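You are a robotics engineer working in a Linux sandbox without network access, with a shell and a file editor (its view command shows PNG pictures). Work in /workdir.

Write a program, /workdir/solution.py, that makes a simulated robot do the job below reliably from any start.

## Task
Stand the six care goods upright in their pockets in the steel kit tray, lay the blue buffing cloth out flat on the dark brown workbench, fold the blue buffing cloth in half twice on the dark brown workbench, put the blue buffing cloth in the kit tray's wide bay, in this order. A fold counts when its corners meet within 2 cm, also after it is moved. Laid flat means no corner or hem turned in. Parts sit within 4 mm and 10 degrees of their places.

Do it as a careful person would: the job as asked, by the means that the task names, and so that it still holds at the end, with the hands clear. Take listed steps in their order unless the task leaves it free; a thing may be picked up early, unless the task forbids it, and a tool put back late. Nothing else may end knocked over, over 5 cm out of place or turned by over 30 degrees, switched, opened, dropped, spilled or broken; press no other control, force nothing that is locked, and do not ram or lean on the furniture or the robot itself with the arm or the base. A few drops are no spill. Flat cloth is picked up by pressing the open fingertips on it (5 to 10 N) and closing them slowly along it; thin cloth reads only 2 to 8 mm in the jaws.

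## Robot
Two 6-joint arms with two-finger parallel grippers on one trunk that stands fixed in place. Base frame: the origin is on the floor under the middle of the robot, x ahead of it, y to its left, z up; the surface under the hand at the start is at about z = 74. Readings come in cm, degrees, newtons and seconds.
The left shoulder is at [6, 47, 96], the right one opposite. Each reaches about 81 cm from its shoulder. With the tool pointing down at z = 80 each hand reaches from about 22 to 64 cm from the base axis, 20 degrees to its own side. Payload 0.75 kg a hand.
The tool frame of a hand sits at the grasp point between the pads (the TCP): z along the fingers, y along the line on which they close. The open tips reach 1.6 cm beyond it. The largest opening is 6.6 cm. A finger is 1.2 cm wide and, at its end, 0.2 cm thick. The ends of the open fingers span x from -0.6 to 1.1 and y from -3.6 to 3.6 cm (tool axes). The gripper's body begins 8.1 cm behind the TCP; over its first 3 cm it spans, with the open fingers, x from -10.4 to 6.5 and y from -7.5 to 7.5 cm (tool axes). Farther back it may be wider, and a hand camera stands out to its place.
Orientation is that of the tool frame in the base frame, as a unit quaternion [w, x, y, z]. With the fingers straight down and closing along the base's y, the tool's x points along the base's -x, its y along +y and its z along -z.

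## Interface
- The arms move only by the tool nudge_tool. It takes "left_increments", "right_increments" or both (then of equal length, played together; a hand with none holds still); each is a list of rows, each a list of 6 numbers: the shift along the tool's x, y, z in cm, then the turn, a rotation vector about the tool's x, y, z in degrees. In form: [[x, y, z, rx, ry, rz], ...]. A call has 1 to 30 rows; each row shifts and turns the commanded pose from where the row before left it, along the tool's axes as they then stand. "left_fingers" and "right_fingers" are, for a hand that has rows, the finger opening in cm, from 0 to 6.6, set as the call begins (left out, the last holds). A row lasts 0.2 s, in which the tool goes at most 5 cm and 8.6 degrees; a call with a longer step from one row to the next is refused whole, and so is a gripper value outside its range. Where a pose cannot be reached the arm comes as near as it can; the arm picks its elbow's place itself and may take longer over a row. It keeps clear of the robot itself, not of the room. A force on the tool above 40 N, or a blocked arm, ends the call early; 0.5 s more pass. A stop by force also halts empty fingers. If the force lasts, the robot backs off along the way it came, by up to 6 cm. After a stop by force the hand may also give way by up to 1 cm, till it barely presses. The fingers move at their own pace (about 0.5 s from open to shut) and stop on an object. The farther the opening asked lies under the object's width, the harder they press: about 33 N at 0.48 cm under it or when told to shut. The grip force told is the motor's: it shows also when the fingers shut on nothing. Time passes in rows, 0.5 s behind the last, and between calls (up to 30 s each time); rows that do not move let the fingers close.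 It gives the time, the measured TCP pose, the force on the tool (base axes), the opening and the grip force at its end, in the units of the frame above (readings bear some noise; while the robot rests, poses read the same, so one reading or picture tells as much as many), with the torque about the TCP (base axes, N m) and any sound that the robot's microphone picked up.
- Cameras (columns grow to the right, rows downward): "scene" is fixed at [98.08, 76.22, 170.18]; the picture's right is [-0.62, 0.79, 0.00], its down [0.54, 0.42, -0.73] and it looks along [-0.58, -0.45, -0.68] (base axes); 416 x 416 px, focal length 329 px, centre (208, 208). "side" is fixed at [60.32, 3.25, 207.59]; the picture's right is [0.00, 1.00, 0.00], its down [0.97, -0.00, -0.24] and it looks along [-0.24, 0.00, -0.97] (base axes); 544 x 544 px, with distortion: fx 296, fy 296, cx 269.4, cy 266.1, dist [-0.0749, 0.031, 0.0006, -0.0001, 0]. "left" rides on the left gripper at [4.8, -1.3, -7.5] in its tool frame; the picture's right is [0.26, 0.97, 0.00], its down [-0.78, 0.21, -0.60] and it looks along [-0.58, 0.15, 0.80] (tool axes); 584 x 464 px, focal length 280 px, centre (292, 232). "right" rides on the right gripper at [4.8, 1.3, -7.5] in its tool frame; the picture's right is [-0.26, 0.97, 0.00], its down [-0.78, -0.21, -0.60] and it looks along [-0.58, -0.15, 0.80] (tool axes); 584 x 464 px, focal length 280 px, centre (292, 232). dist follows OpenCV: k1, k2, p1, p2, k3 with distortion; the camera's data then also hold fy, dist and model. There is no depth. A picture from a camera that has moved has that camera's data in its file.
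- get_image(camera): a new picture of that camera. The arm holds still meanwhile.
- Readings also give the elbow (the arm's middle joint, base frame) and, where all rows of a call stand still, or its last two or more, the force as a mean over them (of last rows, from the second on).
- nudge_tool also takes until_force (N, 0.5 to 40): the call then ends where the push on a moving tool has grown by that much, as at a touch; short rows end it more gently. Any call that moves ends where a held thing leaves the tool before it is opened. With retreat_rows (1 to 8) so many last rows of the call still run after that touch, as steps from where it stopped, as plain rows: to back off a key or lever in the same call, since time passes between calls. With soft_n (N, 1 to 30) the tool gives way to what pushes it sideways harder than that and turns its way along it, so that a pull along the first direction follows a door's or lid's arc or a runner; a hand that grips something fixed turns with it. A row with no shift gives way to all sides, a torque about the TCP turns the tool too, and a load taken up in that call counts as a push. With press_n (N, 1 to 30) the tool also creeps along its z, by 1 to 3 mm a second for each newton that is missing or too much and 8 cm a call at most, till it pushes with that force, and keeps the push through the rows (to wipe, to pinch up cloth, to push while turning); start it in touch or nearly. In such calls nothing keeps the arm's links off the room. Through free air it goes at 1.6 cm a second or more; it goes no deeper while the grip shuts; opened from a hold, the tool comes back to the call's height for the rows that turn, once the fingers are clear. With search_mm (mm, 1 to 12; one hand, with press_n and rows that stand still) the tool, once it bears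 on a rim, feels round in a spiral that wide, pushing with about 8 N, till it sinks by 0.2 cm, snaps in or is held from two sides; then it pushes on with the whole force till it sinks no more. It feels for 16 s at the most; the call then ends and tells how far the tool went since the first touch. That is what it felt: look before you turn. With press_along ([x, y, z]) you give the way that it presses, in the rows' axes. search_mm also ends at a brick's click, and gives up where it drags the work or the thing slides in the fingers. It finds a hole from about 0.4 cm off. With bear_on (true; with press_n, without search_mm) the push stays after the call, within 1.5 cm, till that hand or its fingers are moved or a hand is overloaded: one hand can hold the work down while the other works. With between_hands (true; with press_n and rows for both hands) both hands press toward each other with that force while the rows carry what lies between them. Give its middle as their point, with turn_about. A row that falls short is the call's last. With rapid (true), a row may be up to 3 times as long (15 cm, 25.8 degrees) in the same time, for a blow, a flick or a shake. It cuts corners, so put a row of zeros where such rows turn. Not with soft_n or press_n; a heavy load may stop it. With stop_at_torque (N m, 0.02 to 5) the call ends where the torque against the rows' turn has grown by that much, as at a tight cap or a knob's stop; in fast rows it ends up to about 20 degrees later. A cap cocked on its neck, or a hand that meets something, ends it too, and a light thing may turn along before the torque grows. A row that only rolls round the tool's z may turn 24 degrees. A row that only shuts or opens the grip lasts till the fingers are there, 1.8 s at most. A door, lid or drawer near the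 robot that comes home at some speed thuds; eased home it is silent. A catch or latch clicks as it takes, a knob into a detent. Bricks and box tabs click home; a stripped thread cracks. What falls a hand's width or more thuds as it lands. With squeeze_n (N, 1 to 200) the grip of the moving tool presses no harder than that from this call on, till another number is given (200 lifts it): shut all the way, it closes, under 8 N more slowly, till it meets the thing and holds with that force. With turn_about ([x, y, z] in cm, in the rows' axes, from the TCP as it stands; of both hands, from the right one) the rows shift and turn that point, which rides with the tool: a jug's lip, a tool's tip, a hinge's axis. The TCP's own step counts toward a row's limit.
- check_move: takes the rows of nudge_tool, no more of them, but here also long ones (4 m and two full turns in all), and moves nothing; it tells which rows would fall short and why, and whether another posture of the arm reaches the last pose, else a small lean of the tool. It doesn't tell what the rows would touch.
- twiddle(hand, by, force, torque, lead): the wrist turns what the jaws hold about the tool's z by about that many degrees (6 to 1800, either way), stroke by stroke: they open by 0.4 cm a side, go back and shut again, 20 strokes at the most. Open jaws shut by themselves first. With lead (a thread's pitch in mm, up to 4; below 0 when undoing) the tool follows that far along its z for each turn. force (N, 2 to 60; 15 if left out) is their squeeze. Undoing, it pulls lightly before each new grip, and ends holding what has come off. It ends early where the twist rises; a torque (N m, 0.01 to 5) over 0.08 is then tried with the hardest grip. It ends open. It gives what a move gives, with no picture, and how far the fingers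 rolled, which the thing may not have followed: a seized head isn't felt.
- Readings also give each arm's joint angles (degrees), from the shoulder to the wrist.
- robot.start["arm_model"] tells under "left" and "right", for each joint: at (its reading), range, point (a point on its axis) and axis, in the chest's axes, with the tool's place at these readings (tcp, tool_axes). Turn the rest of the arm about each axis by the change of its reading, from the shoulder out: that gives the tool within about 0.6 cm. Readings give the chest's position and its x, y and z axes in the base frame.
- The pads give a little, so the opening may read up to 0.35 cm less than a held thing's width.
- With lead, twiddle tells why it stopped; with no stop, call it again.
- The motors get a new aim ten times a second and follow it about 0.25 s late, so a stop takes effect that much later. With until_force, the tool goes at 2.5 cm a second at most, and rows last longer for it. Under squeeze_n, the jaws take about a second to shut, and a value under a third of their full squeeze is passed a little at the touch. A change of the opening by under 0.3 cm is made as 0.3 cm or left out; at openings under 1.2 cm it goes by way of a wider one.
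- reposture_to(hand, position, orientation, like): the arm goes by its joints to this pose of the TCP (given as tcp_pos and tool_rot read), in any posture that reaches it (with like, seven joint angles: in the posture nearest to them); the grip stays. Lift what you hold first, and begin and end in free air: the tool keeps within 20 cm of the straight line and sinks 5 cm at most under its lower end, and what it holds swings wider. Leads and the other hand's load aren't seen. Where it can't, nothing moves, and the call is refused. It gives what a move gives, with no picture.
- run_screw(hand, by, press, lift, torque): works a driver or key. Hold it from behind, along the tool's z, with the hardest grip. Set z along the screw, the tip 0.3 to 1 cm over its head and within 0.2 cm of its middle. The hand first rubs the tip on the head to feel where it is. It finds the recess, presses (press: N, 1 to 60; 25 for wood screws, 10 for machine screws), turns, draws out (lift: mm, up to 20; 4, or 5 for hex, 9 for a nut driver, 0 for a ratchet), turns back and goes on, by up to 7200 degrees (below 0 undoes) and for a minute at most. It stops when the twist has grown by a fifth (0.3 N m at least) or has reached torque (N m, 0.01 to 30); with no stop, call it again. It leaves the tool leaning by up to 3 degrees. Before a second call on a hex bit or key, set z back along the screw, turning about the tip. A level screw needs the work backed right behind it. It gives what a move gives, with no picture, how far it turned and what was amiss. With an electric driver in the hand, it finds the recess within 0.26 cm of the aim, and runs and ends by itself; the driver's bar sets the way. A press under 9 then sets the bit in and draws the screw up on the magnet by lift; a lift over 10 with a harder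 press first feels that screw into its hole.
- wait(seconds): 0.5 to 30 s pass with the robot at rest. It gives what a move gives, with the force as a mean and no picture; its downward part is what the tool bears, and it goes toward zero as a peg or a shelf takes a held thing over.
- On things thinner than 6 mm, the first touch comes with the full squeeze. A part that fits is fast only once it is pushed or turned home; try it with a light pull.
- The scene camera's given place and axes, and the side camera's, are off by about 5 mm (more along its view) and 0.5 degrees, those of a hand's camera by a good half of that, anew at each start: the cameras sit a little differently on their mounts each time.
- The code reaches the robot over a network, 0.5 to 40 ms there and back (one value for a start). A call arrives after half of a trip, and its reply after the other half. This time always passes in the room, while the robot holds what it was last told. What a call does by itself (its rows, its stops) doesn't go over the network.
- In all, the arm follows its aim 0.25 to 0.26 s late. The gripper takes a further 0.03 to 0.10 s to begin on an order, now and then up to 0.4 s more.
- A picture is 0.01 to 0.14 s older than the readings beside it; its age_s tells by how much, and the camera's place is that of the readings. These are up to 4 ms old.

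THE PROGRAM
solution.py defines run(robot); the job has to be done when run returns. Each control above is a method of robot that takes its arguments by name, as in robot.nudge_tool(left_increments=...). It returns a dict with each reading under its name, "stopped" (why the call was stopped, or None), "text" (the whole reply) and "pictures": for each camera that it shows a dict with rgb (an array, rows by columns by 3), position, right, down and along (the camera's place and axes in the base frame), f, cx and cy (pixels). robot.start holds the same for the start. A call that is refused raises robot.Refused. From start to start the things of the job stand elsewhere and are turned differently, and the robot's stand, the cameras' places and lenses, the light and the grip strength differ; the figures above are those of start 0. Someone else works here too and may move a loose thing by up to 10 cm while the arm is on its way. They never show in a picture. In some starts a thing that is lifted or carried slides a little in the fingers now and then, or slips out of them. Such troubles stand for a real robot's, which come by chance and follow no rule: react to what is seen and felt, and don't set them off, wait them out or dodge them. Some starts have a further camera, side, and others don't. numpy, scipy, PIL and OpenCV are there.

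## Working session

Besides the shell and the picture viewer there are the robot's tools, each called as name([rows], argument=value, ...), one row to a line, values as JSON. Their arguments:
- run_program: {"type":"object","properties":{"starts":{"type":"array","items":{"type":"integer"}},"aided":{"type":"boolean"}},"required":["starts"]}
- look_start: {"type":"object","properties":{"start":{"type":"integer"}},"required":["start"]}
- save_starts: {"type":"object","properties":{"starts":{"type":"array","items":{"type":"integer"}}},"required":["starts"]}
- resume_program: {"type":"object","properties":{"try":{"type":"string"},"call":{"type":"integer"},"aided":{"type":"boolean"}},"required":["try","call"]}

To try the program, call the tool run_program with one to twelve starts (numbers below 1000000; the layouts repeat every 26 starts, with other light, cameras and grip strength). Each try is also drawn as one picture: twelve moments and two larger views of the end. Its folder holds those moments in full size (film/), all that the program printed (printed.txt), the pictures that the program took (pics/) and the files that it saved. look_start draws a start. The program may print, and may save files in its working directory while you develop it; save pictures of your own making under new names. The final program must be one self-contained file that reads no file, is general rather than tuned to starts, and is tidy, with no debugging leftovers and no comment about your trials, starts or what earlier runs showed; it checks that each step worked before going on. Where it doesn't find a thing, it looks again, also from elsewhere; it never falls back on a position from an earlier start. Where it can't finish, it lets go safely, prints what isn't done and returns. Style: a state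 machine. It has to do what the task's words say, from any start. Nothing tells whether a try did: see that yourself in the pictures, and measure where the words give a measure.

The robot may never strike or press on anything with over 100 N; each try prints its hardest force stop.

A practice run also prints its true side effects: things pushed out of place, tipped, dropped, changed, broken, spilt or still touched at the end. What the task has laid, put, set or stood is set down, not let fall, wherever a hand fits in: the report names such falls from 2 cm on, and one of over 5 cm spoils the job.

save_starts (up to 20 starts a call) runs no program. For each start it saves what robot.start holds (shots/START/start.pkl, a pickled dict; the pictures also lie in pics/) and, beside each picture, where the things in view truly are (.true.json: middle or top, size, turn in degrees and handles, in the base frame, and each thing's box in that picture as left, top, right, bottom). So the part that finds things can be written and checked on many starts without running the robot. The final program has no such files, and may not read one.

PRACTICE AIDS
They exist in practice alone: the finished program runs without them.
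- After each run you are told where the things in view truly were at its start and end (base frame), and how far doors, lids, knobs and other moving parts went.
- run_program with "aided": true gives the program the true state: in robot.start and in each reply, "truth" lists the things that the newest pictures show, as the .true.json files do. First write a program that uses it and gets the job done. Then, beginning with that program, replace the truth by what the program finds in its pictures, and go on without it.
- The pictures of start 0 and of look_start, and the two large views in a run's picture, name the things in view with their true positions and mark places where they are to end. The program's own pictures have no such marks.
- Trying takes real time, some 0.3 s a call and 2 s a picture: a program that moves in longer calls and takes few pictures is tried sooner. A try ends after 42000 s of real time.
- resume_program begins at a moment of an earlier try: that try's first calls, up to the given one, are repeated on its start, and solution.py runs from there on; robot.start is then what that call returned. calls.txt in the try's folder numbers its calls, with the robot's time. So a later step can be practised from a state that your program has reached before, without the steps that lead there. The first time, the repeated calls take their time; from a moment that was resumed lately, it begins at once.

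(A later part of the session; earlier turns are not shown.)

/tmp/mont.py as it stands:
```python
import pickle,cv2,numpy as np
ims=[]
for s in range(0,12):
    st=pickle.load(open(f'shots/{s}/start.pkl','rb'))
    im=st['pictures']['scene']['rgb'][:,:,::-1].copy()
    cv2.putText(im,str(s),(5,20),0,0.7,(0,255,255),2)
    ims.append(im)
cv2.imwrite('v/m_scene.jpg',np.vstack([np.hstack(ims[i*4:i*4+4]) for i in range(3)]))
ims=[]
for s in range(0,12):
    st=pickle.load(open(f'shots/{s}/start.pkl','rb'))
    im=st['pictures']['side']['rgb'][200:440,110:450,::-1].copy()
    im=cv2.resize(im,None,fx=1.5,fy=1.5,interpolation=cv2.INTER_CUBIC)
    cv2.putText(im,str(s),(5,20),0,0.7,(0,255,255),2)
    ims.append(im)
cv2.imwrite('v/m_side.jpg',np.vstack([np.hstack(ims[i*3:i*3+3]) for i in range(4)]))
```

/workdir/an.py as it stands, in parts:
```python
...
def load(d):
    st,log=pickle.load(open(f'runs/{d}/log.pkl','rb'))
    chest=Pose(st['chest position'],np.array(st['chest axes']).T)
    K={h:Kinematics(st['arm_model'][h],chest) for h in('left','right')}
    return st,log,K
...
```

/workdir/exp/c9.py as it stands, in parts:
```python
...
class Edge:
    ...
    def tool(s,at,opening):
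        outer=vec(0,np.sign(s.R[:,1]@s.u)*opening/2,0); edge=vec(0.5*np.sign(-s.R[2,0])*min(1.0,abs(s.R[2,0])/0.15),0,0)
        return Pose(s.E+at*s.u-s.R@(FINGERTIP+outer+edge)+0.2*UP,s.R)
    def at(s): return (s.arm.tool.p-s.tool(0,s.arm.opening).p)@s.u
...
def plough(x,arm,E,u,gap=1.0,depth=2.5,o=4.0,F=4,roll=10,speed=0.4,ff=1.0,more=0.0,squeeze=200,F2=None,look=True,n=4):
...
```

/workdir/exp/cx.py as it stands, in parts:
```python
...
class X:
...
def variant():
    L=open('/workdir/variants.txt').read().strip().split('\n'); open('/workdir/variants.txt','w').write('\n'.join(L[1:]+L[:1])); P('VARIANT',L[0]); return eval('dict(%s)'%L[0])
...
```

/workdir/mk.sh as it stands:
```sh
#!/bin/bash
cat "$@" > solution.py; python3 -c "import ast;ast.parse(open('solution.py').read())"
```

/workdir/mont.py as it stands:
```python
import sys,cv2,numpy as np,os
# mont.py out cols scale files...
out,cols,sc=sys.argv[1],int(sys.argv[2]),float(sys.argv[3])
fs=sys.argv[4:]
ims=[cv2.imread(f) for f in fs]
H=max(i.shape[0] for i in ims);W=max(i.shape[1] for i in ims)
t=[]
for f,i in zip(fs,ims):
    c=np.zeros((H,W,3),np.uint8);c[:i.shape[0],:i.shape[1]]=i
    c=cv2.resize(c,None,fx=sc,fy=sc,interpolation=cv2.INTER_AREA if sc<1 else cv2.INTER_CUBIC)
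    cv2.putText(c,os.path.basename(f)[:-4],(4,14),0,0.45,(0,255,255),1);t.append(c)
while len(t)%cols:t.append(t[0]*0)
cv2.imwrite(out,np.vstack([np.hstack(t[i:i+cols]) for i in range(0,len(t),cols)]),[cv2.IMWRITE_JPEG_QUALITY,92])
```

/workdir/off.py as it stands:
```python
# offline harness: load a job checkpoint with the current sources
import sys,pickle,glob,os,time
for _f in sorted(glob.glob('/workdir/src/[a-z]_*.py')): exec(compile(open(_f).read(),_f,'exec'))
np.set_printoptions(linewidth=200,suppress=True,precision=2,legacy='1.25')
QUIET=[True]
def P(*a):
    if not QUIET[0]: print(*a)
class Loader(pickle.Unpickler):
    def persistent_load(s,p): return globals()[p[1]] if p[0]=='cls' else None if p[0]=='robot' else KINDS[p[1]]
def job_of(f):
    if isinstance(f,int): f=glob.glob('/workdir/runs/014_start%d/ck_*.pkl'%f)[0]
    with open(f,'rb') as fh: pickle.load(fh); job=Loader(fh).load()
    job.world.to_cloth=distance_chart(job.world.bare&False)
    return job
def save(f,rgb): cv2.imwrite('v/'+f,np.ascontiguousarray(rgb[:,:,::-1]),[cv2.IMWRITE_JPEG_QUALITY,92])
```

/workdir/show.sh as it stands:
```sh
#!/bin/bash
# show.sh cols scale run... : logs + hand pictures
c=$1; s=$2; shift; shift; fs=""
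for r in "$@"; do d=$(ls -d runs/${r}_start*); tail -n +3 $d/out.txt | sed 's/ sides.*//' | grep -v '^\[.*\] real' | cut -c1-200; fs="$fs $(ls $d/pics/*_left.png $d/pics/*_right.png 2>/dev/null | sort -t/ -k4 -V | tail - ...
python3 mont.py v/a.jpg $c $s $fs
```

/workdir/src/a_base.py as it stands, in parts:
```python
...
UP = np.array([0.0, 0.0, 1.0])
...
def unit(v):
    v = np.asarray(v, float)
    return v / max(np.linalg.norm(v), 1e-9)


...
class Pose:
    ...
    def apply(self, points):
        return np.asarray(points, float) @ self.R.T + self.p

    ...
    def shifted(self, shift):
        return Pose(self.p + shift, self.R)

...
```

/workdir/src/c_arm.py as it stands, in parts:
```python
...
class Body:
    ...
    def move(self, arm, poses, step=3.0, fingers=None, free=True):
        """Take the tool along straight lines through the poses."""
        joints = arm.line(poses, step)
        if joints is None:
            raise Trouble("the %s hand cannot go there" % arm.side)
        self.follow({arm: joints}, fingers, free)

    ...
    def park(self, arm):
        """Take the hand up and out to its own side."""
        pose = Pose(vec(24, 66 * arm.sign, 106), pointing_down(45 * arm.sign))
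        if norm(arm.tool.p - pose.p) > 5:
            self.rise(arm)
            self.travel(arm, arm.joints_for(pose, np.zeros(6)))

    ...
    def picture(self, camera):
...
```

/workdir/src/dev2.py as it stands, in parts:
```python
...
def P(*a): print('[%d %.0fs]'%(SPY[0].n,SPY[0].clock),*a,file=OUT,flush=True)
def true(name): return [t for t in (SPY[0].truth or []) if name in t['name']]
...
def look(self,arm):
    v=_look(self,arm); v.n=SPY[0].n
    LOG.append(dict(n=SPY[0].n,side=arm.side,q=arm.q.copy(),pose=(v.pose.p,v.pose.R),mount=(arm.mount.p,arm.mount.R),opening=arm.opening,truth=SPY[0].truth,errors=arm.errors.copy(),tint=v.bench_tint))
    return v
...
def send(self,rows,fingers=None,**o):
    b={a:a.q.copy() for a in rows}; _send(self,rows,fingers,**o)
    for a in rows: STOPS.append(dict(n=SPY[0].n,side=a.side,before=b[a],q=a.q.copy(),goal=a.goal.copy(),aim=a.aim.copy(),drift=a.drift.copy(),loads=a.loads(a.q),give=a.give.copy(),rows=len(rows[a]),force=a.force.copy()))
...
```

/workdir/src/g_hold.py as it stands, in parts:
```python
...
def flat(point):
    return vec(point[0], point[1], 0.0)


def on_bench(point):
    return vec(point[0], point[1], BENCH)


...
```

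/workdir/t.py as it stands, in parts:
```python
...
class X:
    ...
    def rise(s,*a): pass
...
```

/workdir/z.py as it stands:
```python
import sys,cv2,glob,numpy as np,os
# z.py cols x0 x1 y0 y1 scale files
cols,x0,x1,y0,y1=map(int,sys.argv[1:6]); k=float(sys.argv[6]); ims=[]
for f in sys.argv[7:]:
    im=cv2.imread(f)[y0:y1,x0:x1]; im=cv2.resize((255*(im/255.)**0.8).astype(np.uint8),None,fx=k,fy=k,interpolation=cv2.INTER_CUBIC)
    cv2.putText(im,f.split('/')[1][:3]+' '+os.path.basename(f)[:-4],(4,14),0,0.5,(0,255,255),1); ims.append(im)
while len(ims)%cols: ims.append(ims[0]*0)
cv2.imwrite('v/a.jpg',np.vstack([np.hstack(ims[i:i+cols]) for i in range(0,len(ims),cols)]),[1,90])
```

View /workdir/v/a.jpg

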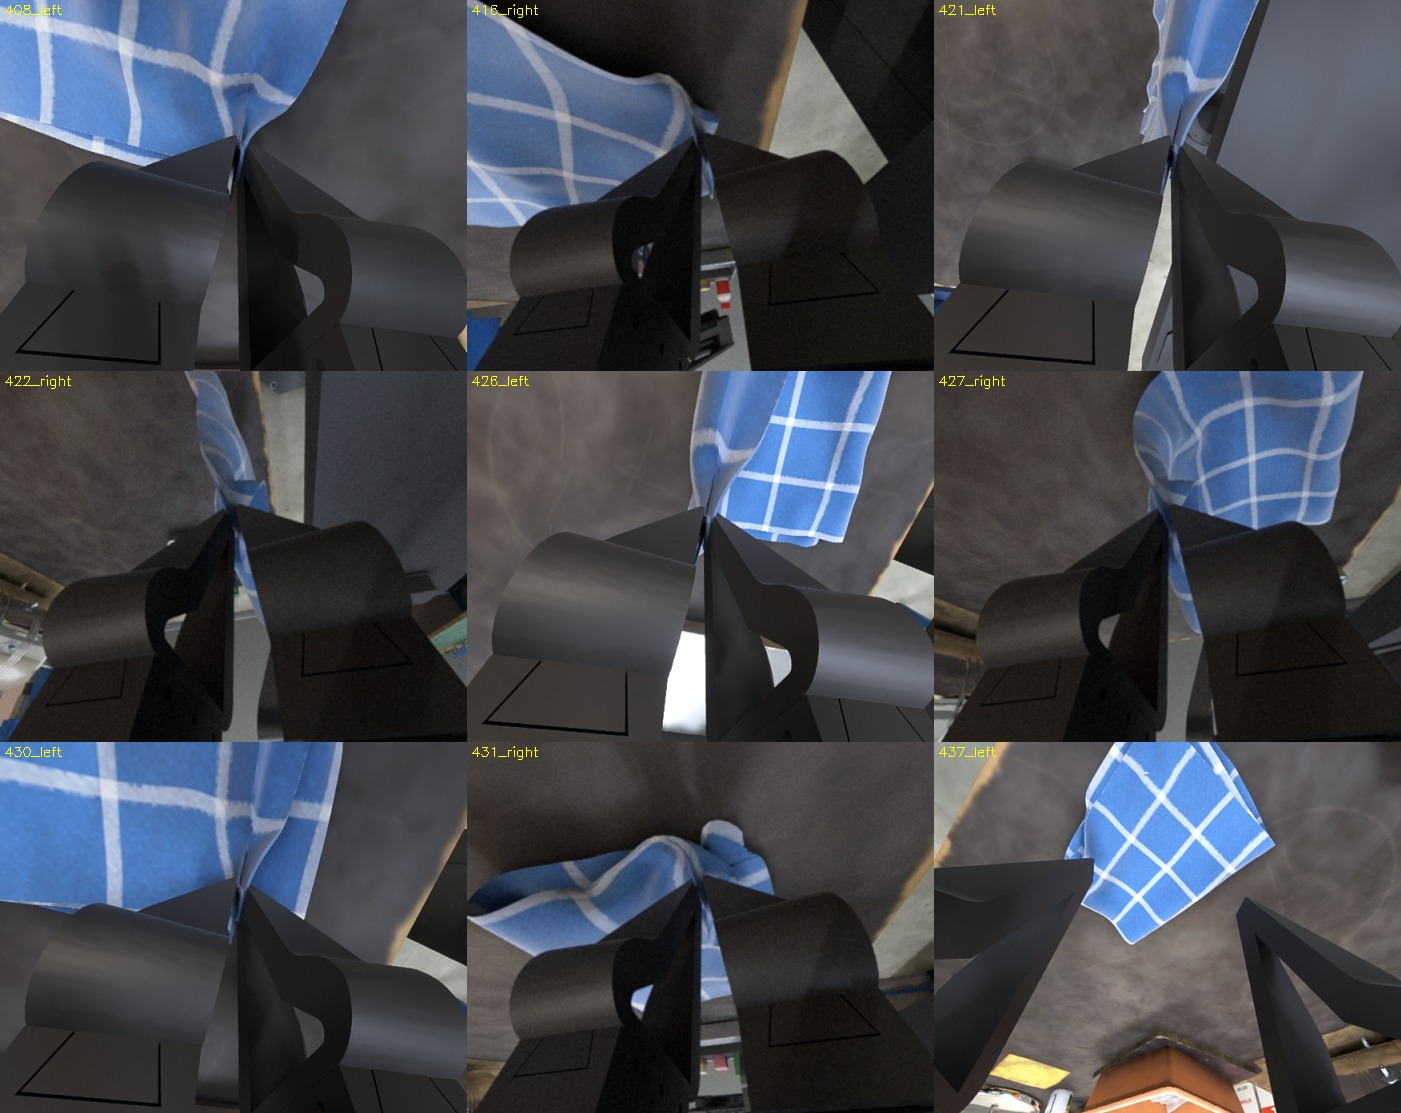

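```bash
cd /workdir && ls runs/048_start1/pics/*.png | sort -t/ -k4 -V | tail -20 | xargs -n1 basename | tr '\n' ' '; python3 z.py 3 120 300 100 280 3 $(ls runs/048_start1/pics/4[2]*_scene.png); cp v/a.jpg v/b.jpg; python3 z.py 2 150 500 0 260 2 runs/048_start1/pics/{421_left,426_left,427_right,437_left}.png
```

```text
395_right.png 396_side.png 398_side.png 408_left.png 416_right.png 419_side.png 420_scene.png 421_left.png 422_right.png 424_side.png 425_scene.png 426_left.png 427_right.png 429_side.png 430_left.png 431_right.png 434_side.png 437_left.png 
```

View /workdir/v/b.jpg

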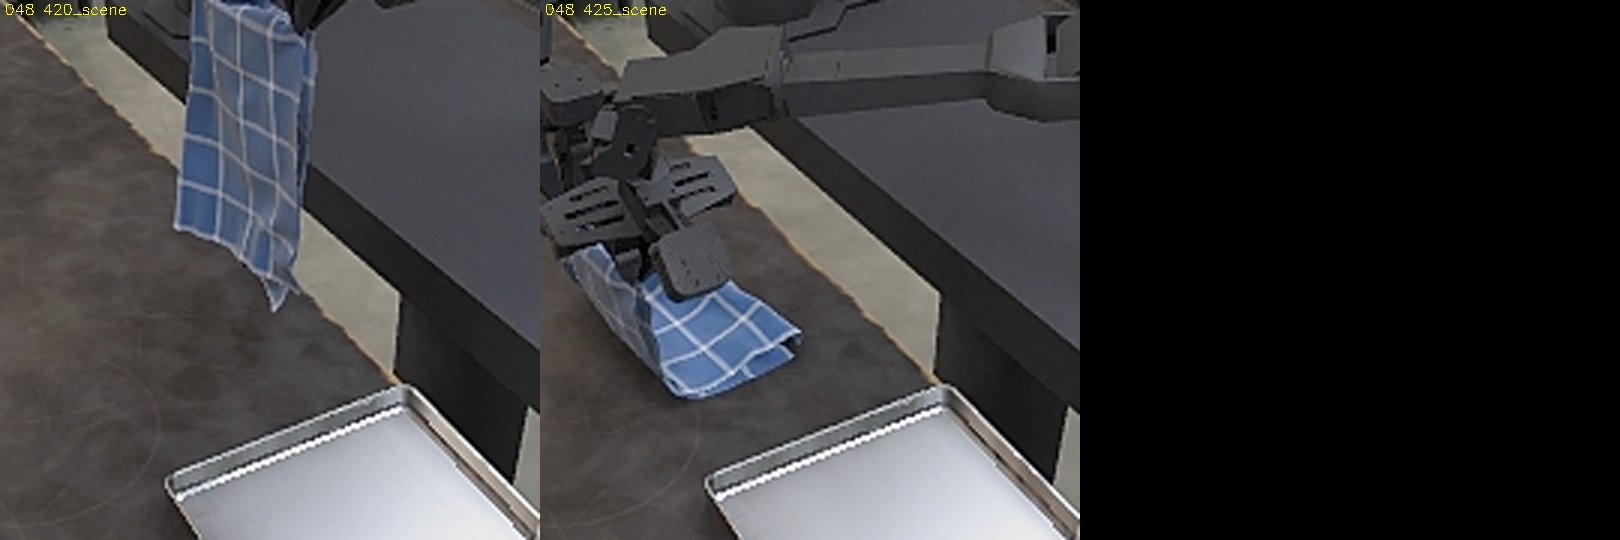

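View /workdir/v/a.jpg

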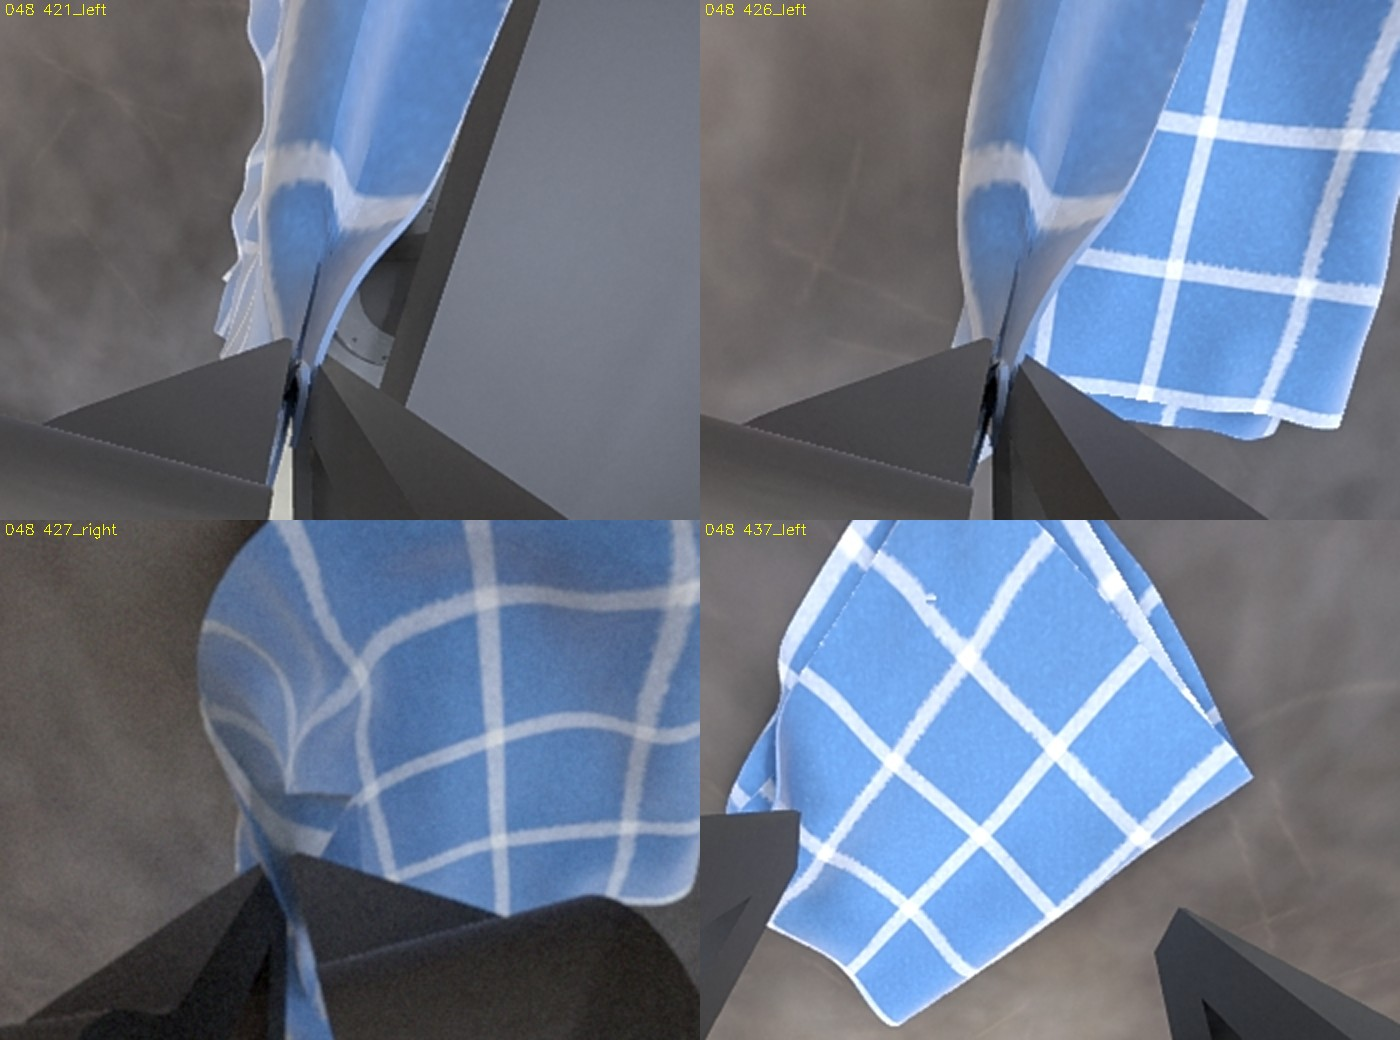

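```bash
cd /workdir
cat exp/c9.py
```

```text
np.set_printoptions(legacy='1.25')
def hem_profile(view,E,u,half=0.6,z=BENCH+0.15,span=(-5,4)):
    v=np.cross(UP,u); s=np.arange(span[0],span[1],0.05); t=np.linspace(-half,half,9)
    pts=vec(*E[:2],z)+s[:,None,None]*u+t[None,:,None]*v; px=view.project(pts)
    sh=view.shows(px); bl=(sample(cloth_likeness(view),px)>0.5)&sh
    return s,bl.sum(1)/np.maximum(sh.sum(1),1),sh.mean(1)
def find_hem(view,E,u):
    s,bl,sh=hem_profile(view,E,u); ok=sh>0.3
    cost=[(1-bl[:i])[ok[:i]].sum()+bl[i:][ok[i:]].sum() for i in range(len(s))]
    return E+s[int(np.argmin(cost))]*u
class Edge:
    def __init__(s,arm,E,u,roll,lean,facing):
        s.arm,s.E,s.u=arm,E,u
        ahead=direction(heading(u)+facing); axis=np.cross(ahead*np.sign(ahead@(E-arm.shoulder)),UP)
        s.R=turn(lean*axis)@turn(roll*np.cross(UP,u))@pointing_down(heading(u)+facing); s.lean=lean
        s.joints=arm.joints_for(s.tool(0,4),np.zeros(6))
    def tool(s,at,opening):
        outer=vec(0,np.sign(s.R[:,1]@s.u)*opening/2,0); edge=vec(0.5*np.sign(-s.R[2,0])*min(1.0,abs(s.R[2,0])/0.15),0,0)
        return Pose(s.E+at*s.u-s.R@(FINGERTIP+outer+edge)+0.2*UP,s.R)
    def at(s): return (s.arm.tool.p-s.tool(0,s.arm.opening).p)@s.u
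    def z(s): return (s.arm.tool.p-s.tool(0,s.arm.opening).p)[2]
    def pressing(s,at,opening,F,drag=0):
        q=s.arm.joints_for(s.tool(at,opening),s.joints)
        return q-0.46*F*JOINT_SOFTNESS*((UP+drag*s.u)@s.arm.model.jacobian(q)[1][:3])
def edge_for(arm,E,u,roll,o):
    for lean in range(0,50,2):
        for facing in sorted((90,-90),key=lambda f:abs(wrap(heading(u)+f-heading(E-arm.shoulder)))):
            e=Edge(arm,E,u,roll,lean,facing)
            if e.joints is not None and abs(e.joints[5])<160 and all(q is not None and q[2]>24 and q[1]<67.5 for q in [arm.joints_for(e.tool(a,w).shifted(h*UP),e.joints) for a,w,h in ((2,o,0),(-6,o,0),(-6,o,6),(2,o,6))]): return e
def plough(x,arm,E,u,gap=1.0,depth=2.5,o=4.0,F=4,roll=10,speed=0.4,ff=1.0,more=0.0,squeeze=200,F2=None,look=True,n=4):
    b=x.b; e=edge_for(arm,E,u,roll,o); log=[]
    if norm(arm.tool.p-E)>16 or arm.line([e.tool(gap,o).shifted(5*UP)],2.5) is None: b.travel(arm,arm.joints_for(e.tool(gap,o).shifted(6*UP),e.joints),79,OPEN)
    else: b.move(arm,[e.tool(gap,o).shifted(5*UP)],2.5,fingers=OPEN)
    hem=find_hem(b.look(arm),E,u); log.append(round((hem-E)@u,1)); e.E=hem
    b.move(arm,[e.tool(gap,o).shifted(1.0*UP)],2.0,fingers=o); b.settle([arm],0.25)
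    b.follow({arm:list(np.linspace(arm.goal,e.pressing(gap,o,F),5)[1:])},free=False); note=lambda:log.append((round(e.at(),1),round(e.z(),2),round(arm.force[2]))); note()
    cmd=gap
    for k in range(3):
        lack=e.at()+depth
        if lack<0.4: break
        lack=min(lack,cmd+7)
        b.follow({arm:[e.pressing(c,o,F,ff) for c in np.linspace(cmd,cmd-lack,int(lack/speed)+2)[1:]]},free=False); cmd-=lack; note()
    if look: b.look(arm)
    F2=F2 or F; cmd=cmd if more else e.at()
    b.send({arm:arm.rows_along([e.pressing(cmd-more*s,o*(1-s),F2,ff*bool(more)) for s in np.linspace(0,1,n+1)[1:]])},0.0,squeeze_n=squeeze); note(); log.append((arm.opening,arm.grip))
    return e,log
def check(x,e,log,k):
    b=x.b; arm=e.arm; at=e.at()
    try: b.move(arm,[e.tool(at,0).shifted(2*UP),e.tool(-4,0).shifted(6*UP)],1.5,free=False,fingers=0.0)
    except Slip: log.append('slip')
    s,bl,sh=hem_profile(b.look(arm),e.E,e.u,2.0); w=(s>-2)&(s<-0.5)
    P('TRIAL',k,'lean',e.lean,log,arm.opening,arm.grip,'BLUE %.2f/%.1f'%(bl[w].mean(),sh[w].mean()))
    try: b.move(arm,[e.tool(-1.0,0).shifted(1.2*UP)],1.5,free=False)
    except Slip: pass
    b.send({arm:[[0.0]*6]},3.0,squeeze_n=200); b.move(arm,[e.tool(1,0).shifted(6*UP)],2.5,free=False)
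def experiment(job):
    x=X(job); L,R=x.L,x.R; b=x.b; b.park(R); V=variant()
    for i,k in enumerate(V['t']):
        b.picture('side'); x.t=true('blue')[0]; c=x.T.apply(np.array(x.t['own_corners'])); E,u=two_layer(x,c); v=np.cross(UP,u)
        E=on_bench(E+v*(0,8,-3,4,11,0,8)[i]); k=dict(V.get('all',{}),**k)
        try: e,log=plough(x,L,E,u,**k); check(x,e,log,k)
        except Slip: P('slip',k); b.send({L:[[0.0]*6]},3.0); b.rise(L,80)
```

```bash
cd /workdir && cat > exp/d4.py <<'EOF'
BASE='/workdir/runs/035_start1/ck_349.pkl'; CALL=349
def check(x,e,log,k):
    b=x.b; arm=e.arm; at=e.at(); b.look(arm)
    try: b.move(arm,[e.tool(at,0).shifted(1.5*UP),e.tool(at-0.5,0).shifted(4*UP)],1.5,free=False,fingers=0.0)
    except Slip: log.append('slip')
    b.look(arm)
    P('TRIAL',k,'lean',e.lean,log,arm.opening,arm.grip)
    try: b.move(arm,[e.tool(-0.5,0).shifted(0.6*UP)],1.5,free=False)
    except Slip: pass
    b.send({arm:[[0.0]*6]},2.0,squeeze_n=200); b.move(arm,[e.tool(2.5,0).shifted(1.0*UP),e.tool(2,0).shifted(6*UP)],2.0,free=False)
def experiment(job):
    x=X(job); L,R=x.L,x.R; b=x.b; b.park(R); V=variant()
    for i,k in enumerate(V['t']):
        b.picture('side'); x.t=true('blue')[0]; c=x.T.apply(np.array(x.t['own_corners'])); A,B=(c[1]+c[2])/2,(c[0]+c[3])/2; t=unit(flat(B-A)); u=np.cross(UP,t)
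        P(c.round(1).tolist())
        E=on_bench(A+t*(14,9,17,5,12,7,15)[i]); k=dict(V.get('all',{}),**k)
        try: e,log=plough(x,L,E,u,**k); check(x,e,log,k)
        except Slip: P('slip',k); b.send({L:[[0.0]*6]},3.0); b.rise(L,80)
EOF
echo "all=dict(o=4.0,F=4),t=[dict(roll=45,depth=1.0),dict(roll=45,depth=2.0),dict(roll=35,depth=1.5,more=0.5),dict(roll=45,depth=1.5,F=7,o=3.0),dict(roll=25,depth=1.5,more=0.5),dict(roll=50,depth=2.5,o=2.0)]" > variants.txt && ./mk.sh src/[a-h]_*.py src/dev2.py exp/cx.py exp/c9.py exp/d4.py
```

```text
(no output)
```

resume_program(try="035_start1", call=349, aided=true)

```text
start 1: the program ran to its end; ended at 569 s after 92 calls; force stops 0; side effects: none; picture: runs/049_start1/film.png
truly, at the start (base frame, cm): steel kit tray middle [37.1, 32.0, 75.4], turned -91.0 degrees; polish bottle middle [59.5, 35.2, 78.4], turned -171.0 degrees; wax jar middle [62.9, 8.6, 76.0], turned -174.0 degrees; buffing bar middle [72.6, 32.4, 77.1], turned -46.0 degrees; buffing bar middle [60.2, 19.6, 77.1], turned 83.0 degrees; scouring block middle [75.7, 38.5, 76.3], turned 22.0 degrees; hand brush middle [60.2, 27.6, 76.5], turned -128.0 degrees; blue buffing cloth middle [47.2, -7.3, 76.7], its own corners [[48.4, -13.6, 74.2], [57.3, -13.3, 74.1], [50.3, -12.5, 79.3], [38.9, 1.7, 74.1]], 17% lying open; dark brown workbench top [60.0, -30.5, 74.0], turned -90.0 degrees; kit tray's wide bay top [37.0, 28.5, 74.4], turned -91.0 degrees
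truly, at the end (base frame, cm): steel kit tray middle [37.0, 32.6, 75.4], turned -92.0 degrees; polish bottle middle [27.8, 42.4, 78.8], turned -169.0 degrees; wax jar middle [33.1, 42.2, 76.4], turned -125.0 degrees; buffing bar middle [38.5, 43.9, 77.5], turned -92.0 degrees; buffing bar middle [38.4, 40.1, 77.5], turned 88.0 degrees; scouring block middle [42.7, 41.9, 76.7], turned 88.0 degrees; hand brush middle [47.1, 41.7, 76.9], turned -92.0 degrees; blue buffing cloth middle [46.1, -2.5, 74.3], its own corners [[63.1, -1.7, 74.5], [38.9, 12.3, 74.2], [38.3, 12.3, 74.3], [62.4, -0.3, 74.2]], 48% lying open; dark brown workbench top [60.0, -30.5, 74.0], turned -90.0 degrees; kit tray's wide bay top [36.8, 29.1, 74.4], turned -92.0 degrees; sleeve nut middle [88.9, 2.6, 82.7], turned -90.0 degrees; sleeve nut middle [88.9, 24.0, 82.7], turned -90.0 degrees; sleeve nut middle [89.0, 2.6, 93.5], turned -90.0 degrees
```

```bash
cd /workdir && tail -n +4 runs/049_start1/out.txt | cut -c1-230; python3 z.py 4 130 450 20 300 1.25 $(ls runs/049_start1/pics/*_left.png | sort -t/ -k4 -V | tail -24)
```

```text
[352 476s] [[59.6, -9.8, 74.3], [34.1, 5.3, 74.8], [32.9, 4.0, 74.6], [58.8, -9.1, 74.3]]
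[363 494s] TRIAL {'o': 4.0, 'F': 4, 'roll': 45, 'depth': 1.0} lean 12 [-1.6, (0.9, 0.19, 4), (-0.8, 0.16, 5), (-1.0, 0.08, 3), (0.0, 25.7)] 0.0 26.0
[367 498s] [[60.5, -7.6, 74.3], [34.7, 7.1, 74.7], [33.5, 5.8, 74.5], [59.6, -6.9, 74.3]]
[377 511s] TRIAL {'o': 4.0, 'F': 4, 'roll': 45, 'depth': 2.0} lean 0 [0.9, (1.0, -0.0, 1), (-1.6, -0.04, 5), (-2.3, 0.42, 7), (0.2, 32.9)] 0.17 33.2
[381 515s] [[60.3, -7.3, 74.3], [34.5, 7.0, 74.6], [33.7, 6.2, 74.6], [59.3, -6.4, 74.3]]
[392 524s] TRIAL {'o': 4.0, 'F': 4, 'roll': 35, 'depth': 1.5, 'more': 0.5} lean 20 [0.3, (1.0, -0.06, 2), (-1.4, -0.06, 2), (-3.1, 0.64, 5), (0.22, 33.3)] 0.21 32.8
[396 528s] [[61.2, -4.2, 74.3], [35.8, 8.4, 74.5], [35.3, 7.7, 74.5], [60.3, -3.1, 74.3]]
[407 538s] TRIAL {'o': 3.0, 'F': 7, 'roll': 45, 'depth': 1.5} lean 0 [-0.0, (1.0, -0.0, 4), (-0.4, -0.01, 7), (-1.6, -0.01, 4), (-2.5, 0.54, 9), (0.18, 32.5)] 0.18 32.8
[411 542s] [[61.2, -4.2, 74.4], [35.5, 8.4, 74.5], [34.9, 8.1, 74.6], [60.3, -3.1, 74.3]]
[422 551s] TRIAL {'o': 4.0, 'F': 4, 'roll': 25, 'depth': 1.5, 'more': 0.5} lean 2 [-0.2, (1.0, -0.08, 6), (-1.5, -0.09, 1), (-3.0, 0.36, 8), (0.41, 10.3)] 0.35 8.1
[426 555s] [[62.7, -2.1, 74.5], [38.7, 12.2, 74.4], [38.1, 12.2, 74.7], [62.0, -0.7, 74.2]]
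[438 565s] TRIAL {'o': 2.0, 'F': 4, 'roll': 50, 'depth': 2.5} lean 0 [-0.3, (1.1, 0.16, 3), (-2.9, 0.01, 1), (-3.3, 0.19, 4), (0.0, 0.0)] 0.0 0.0
[441 569s] real 296.50262475013733
```

View /workdir/v/a.jpg

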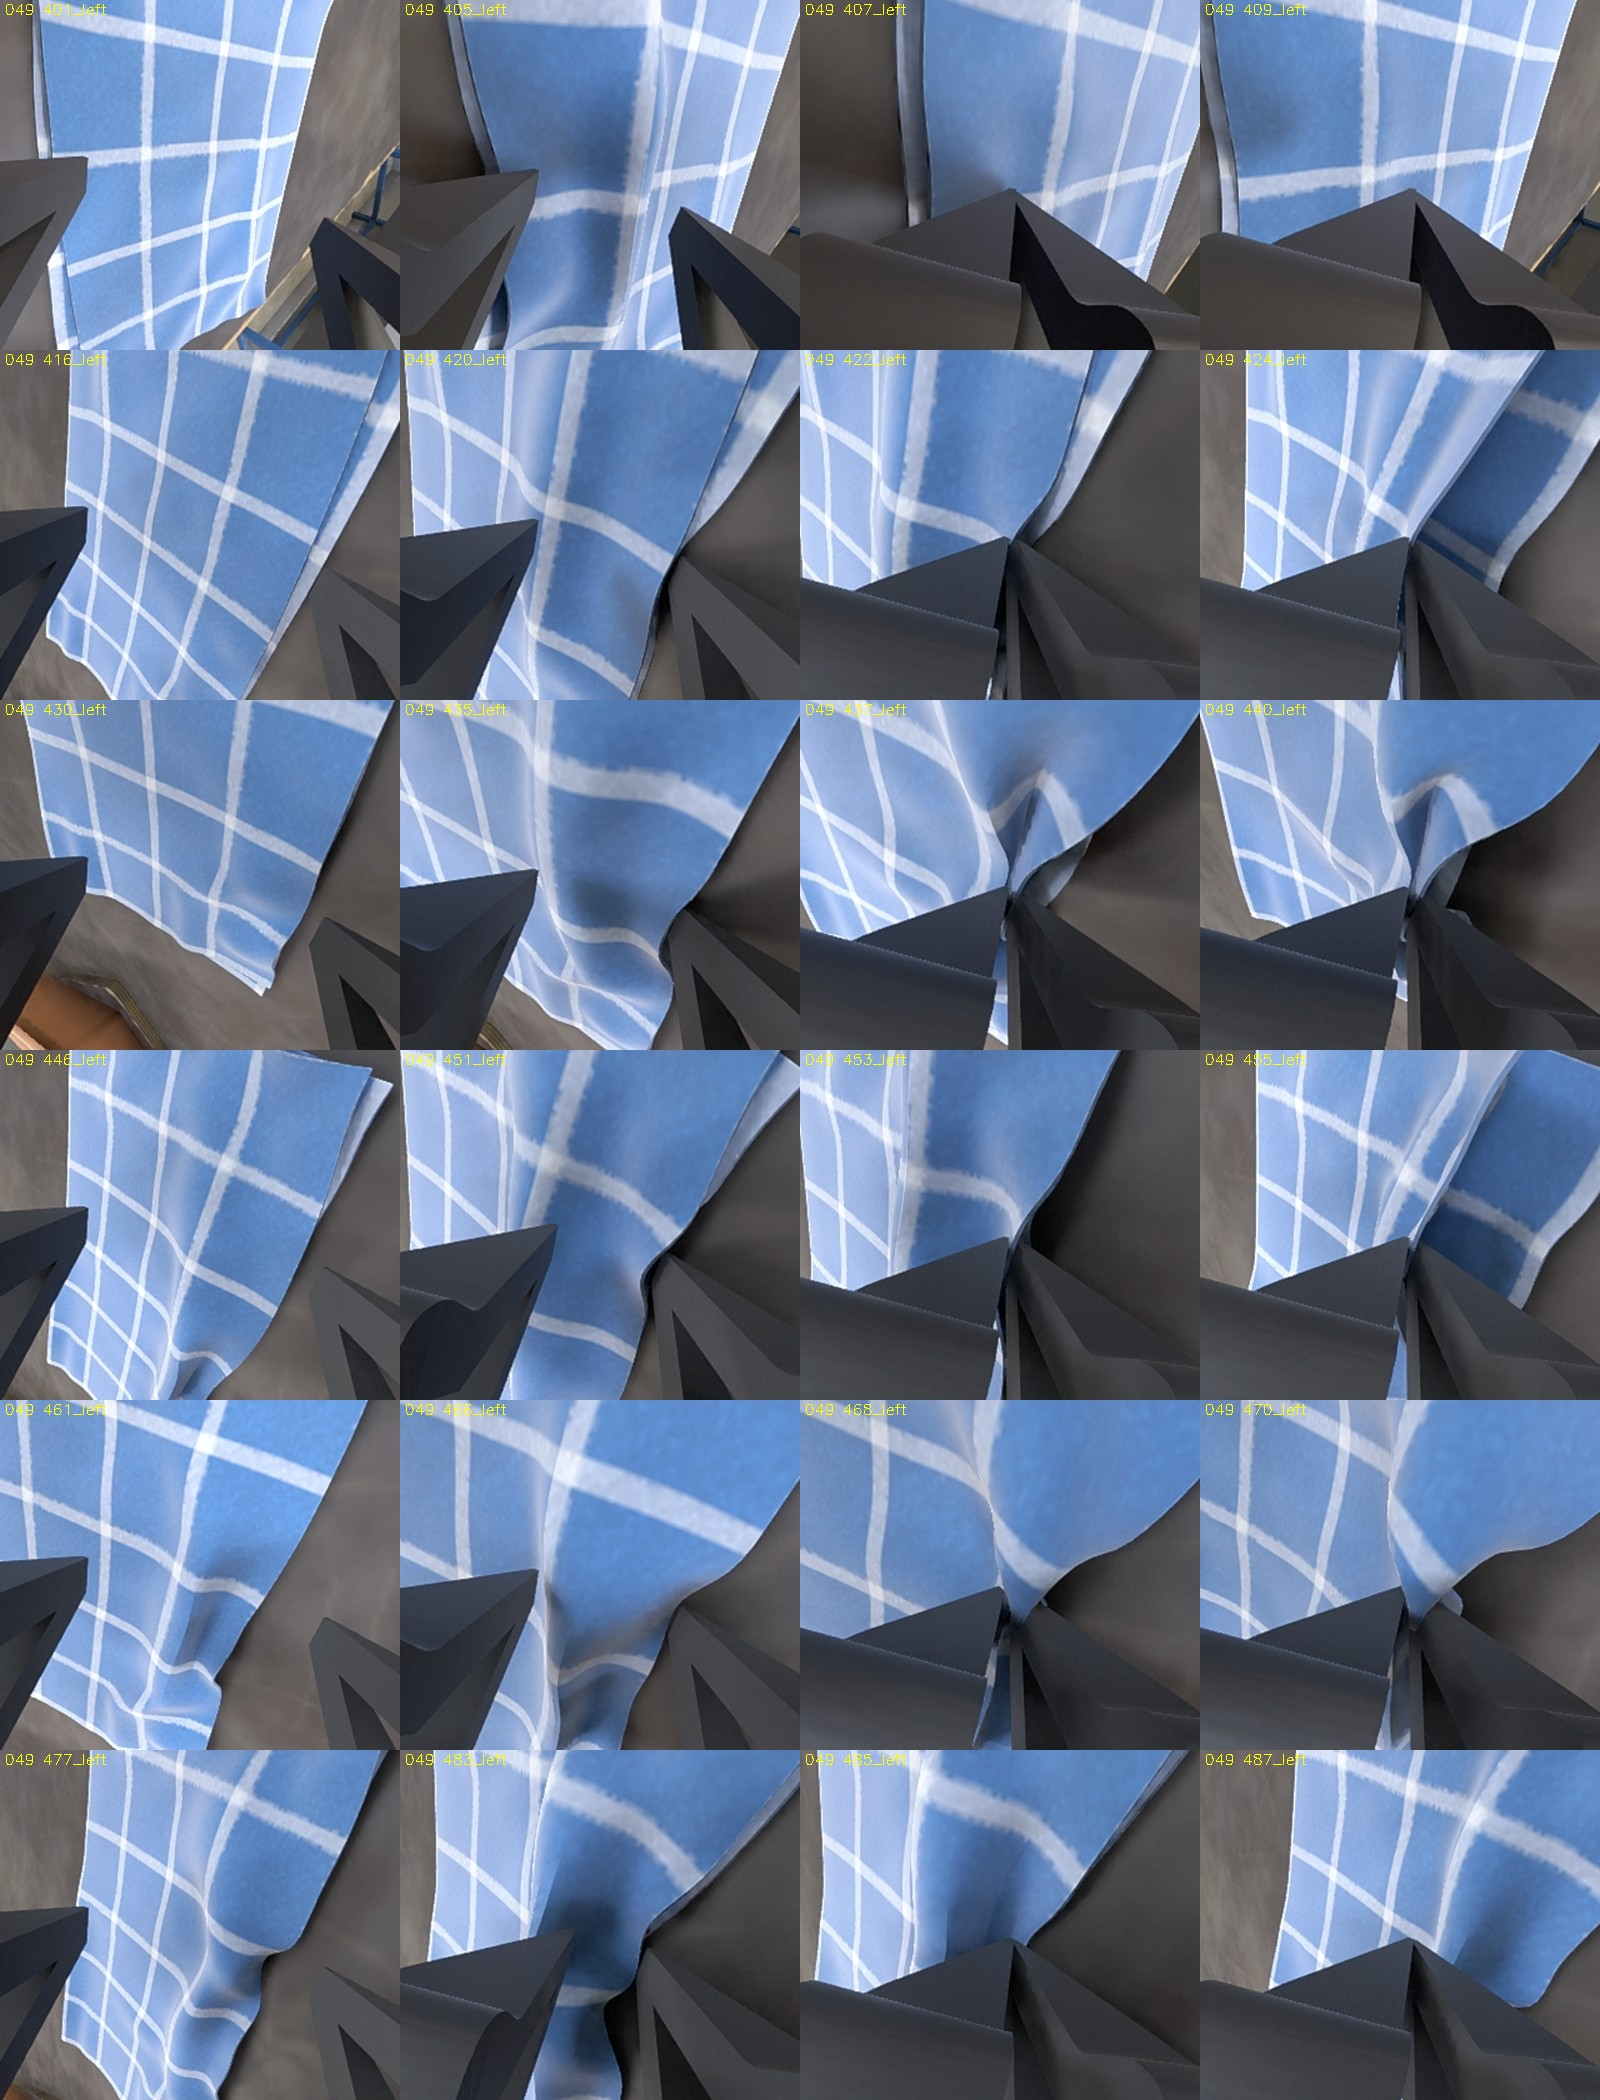

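```bash
cd /workdir
cat exp/d1.py | cut -c1-260; N=12 ./show.sh 4 0.68 043
```

```text
np.set_printoptions(legacy='1.25')
def two_layer(x,c):
    pairs=((0,1),(2,3)) if norm(c[0]-c[1])<norm(c[0]-c[3]) else ((0,3),(1,2))
    A,B=[(c[i]+c[j])/2 for i,j in pairs]; v=unit(flat(B-A)); u=np.cross(v,UP); m=x.T.apply(x.t['centre'])
    u*=np.sign((A-m)@u); return (A+B)/2,u
def options(w,arm,p,u,rolls=(10,),tilts=(0,)):
    hs=[Hold(arm,p,u,r,f,t) for r in rolls for f in (90,-90) for t in tilts]
    return [(h.cost(w),h) for h in hs if h.cost(w)<1e9]
def result(x,tag):
    c=x.cloth(tag); P('RESULT',tag,np.sort([norm(c[i]-c[j]) for i in range(4) for j in range(i)]).round(1)); return c
def overview(x,arm,p):
    for q in itertools.islice(arm.viewpoints(on_bench(p),(26,30)),0,1):
        x.b.travel(arm,q,fingers=OPEN); x.b.look(arm)
def experiment(job):
    x=X(job); L,R=x.L,x.R; b=x.b; w=job.world; w.to_cloth=distance_chart(w.bare&False); H=Hands(b); k=variant()
    c=x.cloth('half'); E,u=two_layer(x,c); E=E+vec(0,0.3,0)+0.7*u
    cands=sorted([(a+g+3*max(4-arms_apart({L:h.joints,R:j.joints}),0),i,n,h,j) for i,(a,h) in enumerate(options(w,L,E,u)) for n,(g,j) in enumerate(options(w,R,E-18.1*u,np.cross(UP,u),(0,),(0,10,20)))])
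    for cost,_,_,h,j in cands:
        C=Carry([h,j]); ang=90-heading(u); s=k['s']; end=vec(29,-2); run=vec(-21.5,0); hh=18
        st=[vec(*C.middle[:2],BENCH+hh,0,s),vec(*(end-run),BENCH+hh,ang,s),vec(*end,BENCH+1.5,ang,s-0.5)]
        ok=C.passable(w,st); P('cand',round(cost,1),h.lean,j.lean,h.joints.round(),j.joints.round(),'apart %.1f'%arms_apart({L:h.joints,R:j.joints}),ok)
        if ok: break
    H.approach(C.holds); H.take(h); b.look(L); H.take(j); b.look(R)
    H.carry(C,st[:2]); b.wait(1.0); x.cloth('hang',('side','scene')); P('lag',C.station[4]-norm(tip(L)-tip(R))); b.look(L); b.look(R)
    H.carry(C,st[2:],2.0); result(x,'down'); b.look(L); b.look(R); H.let_go(C); result(x,'two'); b.park(R); overview(x,L,end+vec(7,0)); keep(job,'quarter')
[350 472s] VARIANT s=17.0
[351 472s] half open 0.5 top 75.5 [[59.6, -9.8, 74.3], [34.1, 5.3, 74.8], [32.9, 4.0, 74.6], [58.8, -9.1, 74.3]]
[351 472s] cand 1.8 18.0 20 [49. 60. 51.  3. 48. 16.] [ 41.  31. 112.  16.  21. -39.] apart 4.2 False
[351 472s] cand 2.0 18.0 0 [49. 60. 51.  3. 48. 16.] [ 44.  37.  96.  -6.  48. 164.] apart 5.3 True
[356 485s]   pressed left [-0.0, 0.3, -0.2] 5.4
[358 488s]   shut left -3.1 0.32 33.0
[359 489s]   lifted left 0.2 33.2
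[362 492s]   pressed right [-0.1, -0.2, -0.0] 12.0
[365 499s]   shut right 0.3 0.41 8.3
[366 500s]   lifted right 0.27 3.7
[371 507s] hang open 0.13 top 92.9 [[52.9, 5.5, 77.8], [48.9, 8.4, 78.8], [47.2, 7.5, 79.5], [52.2, 6.8, 80.6]]
[371 507s] lag 0.8220679585059898
[375 511s] down open 0.28 top 76.7 [[43.4, 6.7, 74.3], [39.5, 8.6, 74.1], [37.5, 8.4, 74.2], [41.7, 7.4, 74.1]]
[375 511s] RESULT down [1.8 2.  2.5 4.3 4.3 6.1]
[380 514s] two open 0.29 top 76.5 [[43.4, 6.8, 74.3], [39.5, 8.6, 74.1], [37.5, 8.4, 74.2], [41.7, 7.5, 74.1]]
[380 514s] RESULT two [1.8 2.  2.5 4.3 4.3 6.1]
```

View /workdir/v/a.jpg

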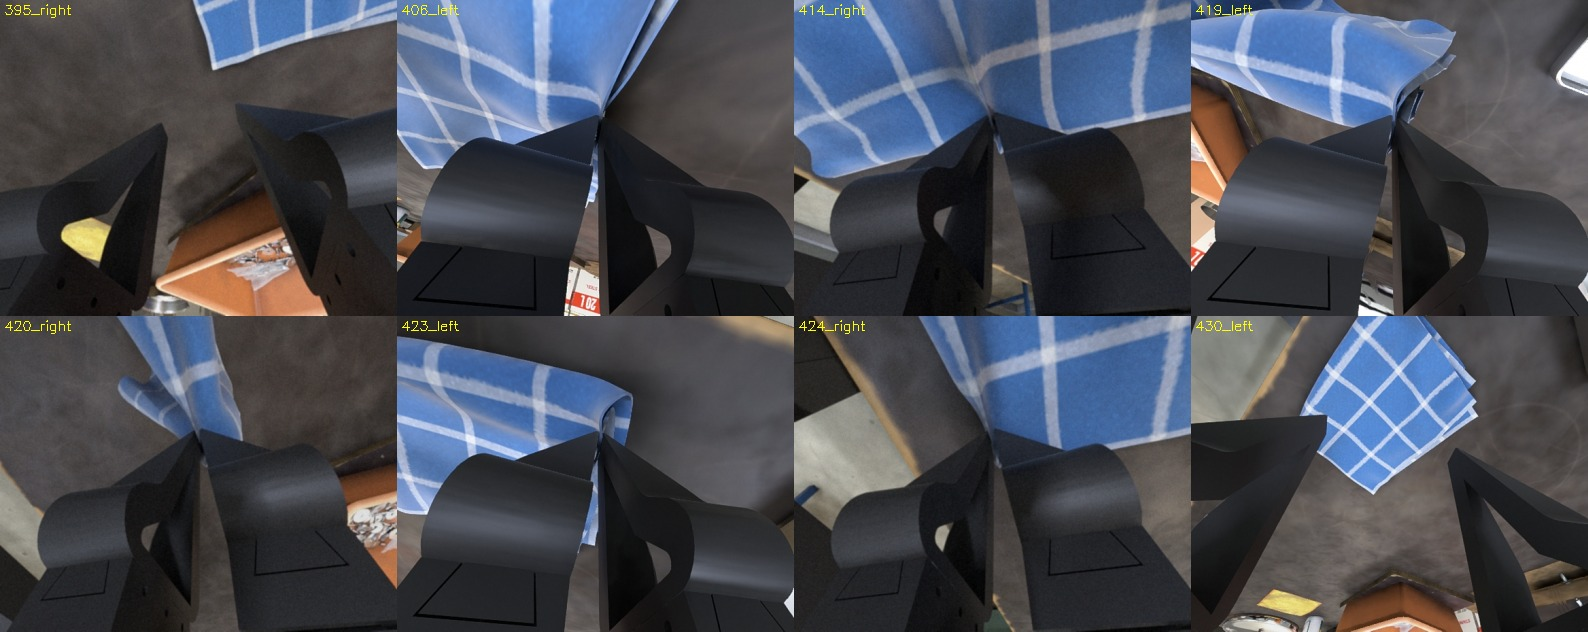

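```bash
cd /workdir && grep -h TRIAL runs/027_start1/out.txt | cut -c1-200; grep -n "def experiment" -A14 runs/027_start1/solution.py | tail -16 | cut -c1-240; python3 - <<'EOF'
import pickle
L=pickle.load(open('/workdir/runs/048_start1/log.pkl','rb'))
print([t for t in L['log'][-1]['truth'] if 'blue' in t['name']])
EOF
```

```text
[355 462s] TRIAL 2 4 8 fast 1.5s 0.22/33 lifted 0.22/33
[364 473s] TRIAL 2 6.5 8 fast 2.6s 0.85/33 lifted 0.34/33
[378 488s] TRIAL 2 4 18 fast slip lifted 0.00/26
[390 500s] TRIAL 2 4 8 slow 2.1s 0.43/33 lifted 0.42/33
[399 510s] TRIAL 2 6.5 8 slow 2.1s 0.27/28 lifted 0.27/28
2208:def experiment(job):
2209-    x=X(job); L,R=x.L,x.R; b=x.b
2210-    b.park(L)
2211-    for i,(d,o,F,mode) in enumerate([(2,4,8,'fast'),(2,6.5,8,'fast'),(2,4,18,'fast'),(2,4,8,'slow'),(2,6.5,8,'slow'),(2,4,4,'fast'),(2,4,8,'steps'),(2,6.5,18,'steps'),(2,4,8,'soft'),(1,3,8,'fast'),(5,6.5,12,'fast'),(2,4,8,'press')]):
2212-        c=x.cloth('strip'); A,B=(c[0]+c[1])/2,(c[2]+c[3])/2; v=unit((B-A)*vec(1,1,0)); u=np.cross(v,UP)
2213-        M=vec(*(A+(B-A)*(0.2,0.45,0.7)[i%3]-d*u)[:2],BENCH)
2214-        pose=x.pinch_pose(R,M,heading(v),0,True)[0]
2215-        press(x,{R:pose},o,F); t0=SPY[0].clock
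2216-        try:
2217-            if mode=='fast': b.send({R:[[0.0,0.0,0.0,0.0,0.0,0.02]]*4},0.0)
2218-            if mode=='slow': b.send({R:[[0.0]*6]},0.0)
2219-            if mode=='soft': b.send({R:[[0.0]*6]},0.0,squeeze_n=15)
2220-            if mode=='press': b.send({R:[[0.0]*6]*5},0.0,squeeze_n=200,press_n=8)
2221-            if mode=='steps':
2222-                for s in list(np.arange(o-0.7,1.2,-0.7))+[0]: b.send({R:[[0.0]*6]},s)
[{'name': 'blue buffing cloth', 'centre': [38.4, -3.4, 74.7], 'corners': [[45.0, -13.4, 75.1], [45.8, 6.4, 75.1], [29.3, 5.0, 74.1], [33.0, -12.1, 76.9]], 'top_z': 78.0, 'own_corners': [[29.3, 5.0, 74.1], [32.3, 6.0, 75.3], [30.4, 4.5, 74.7], [33.0, 5.9, 74.1]], 'lies_open': 0.26}]
```

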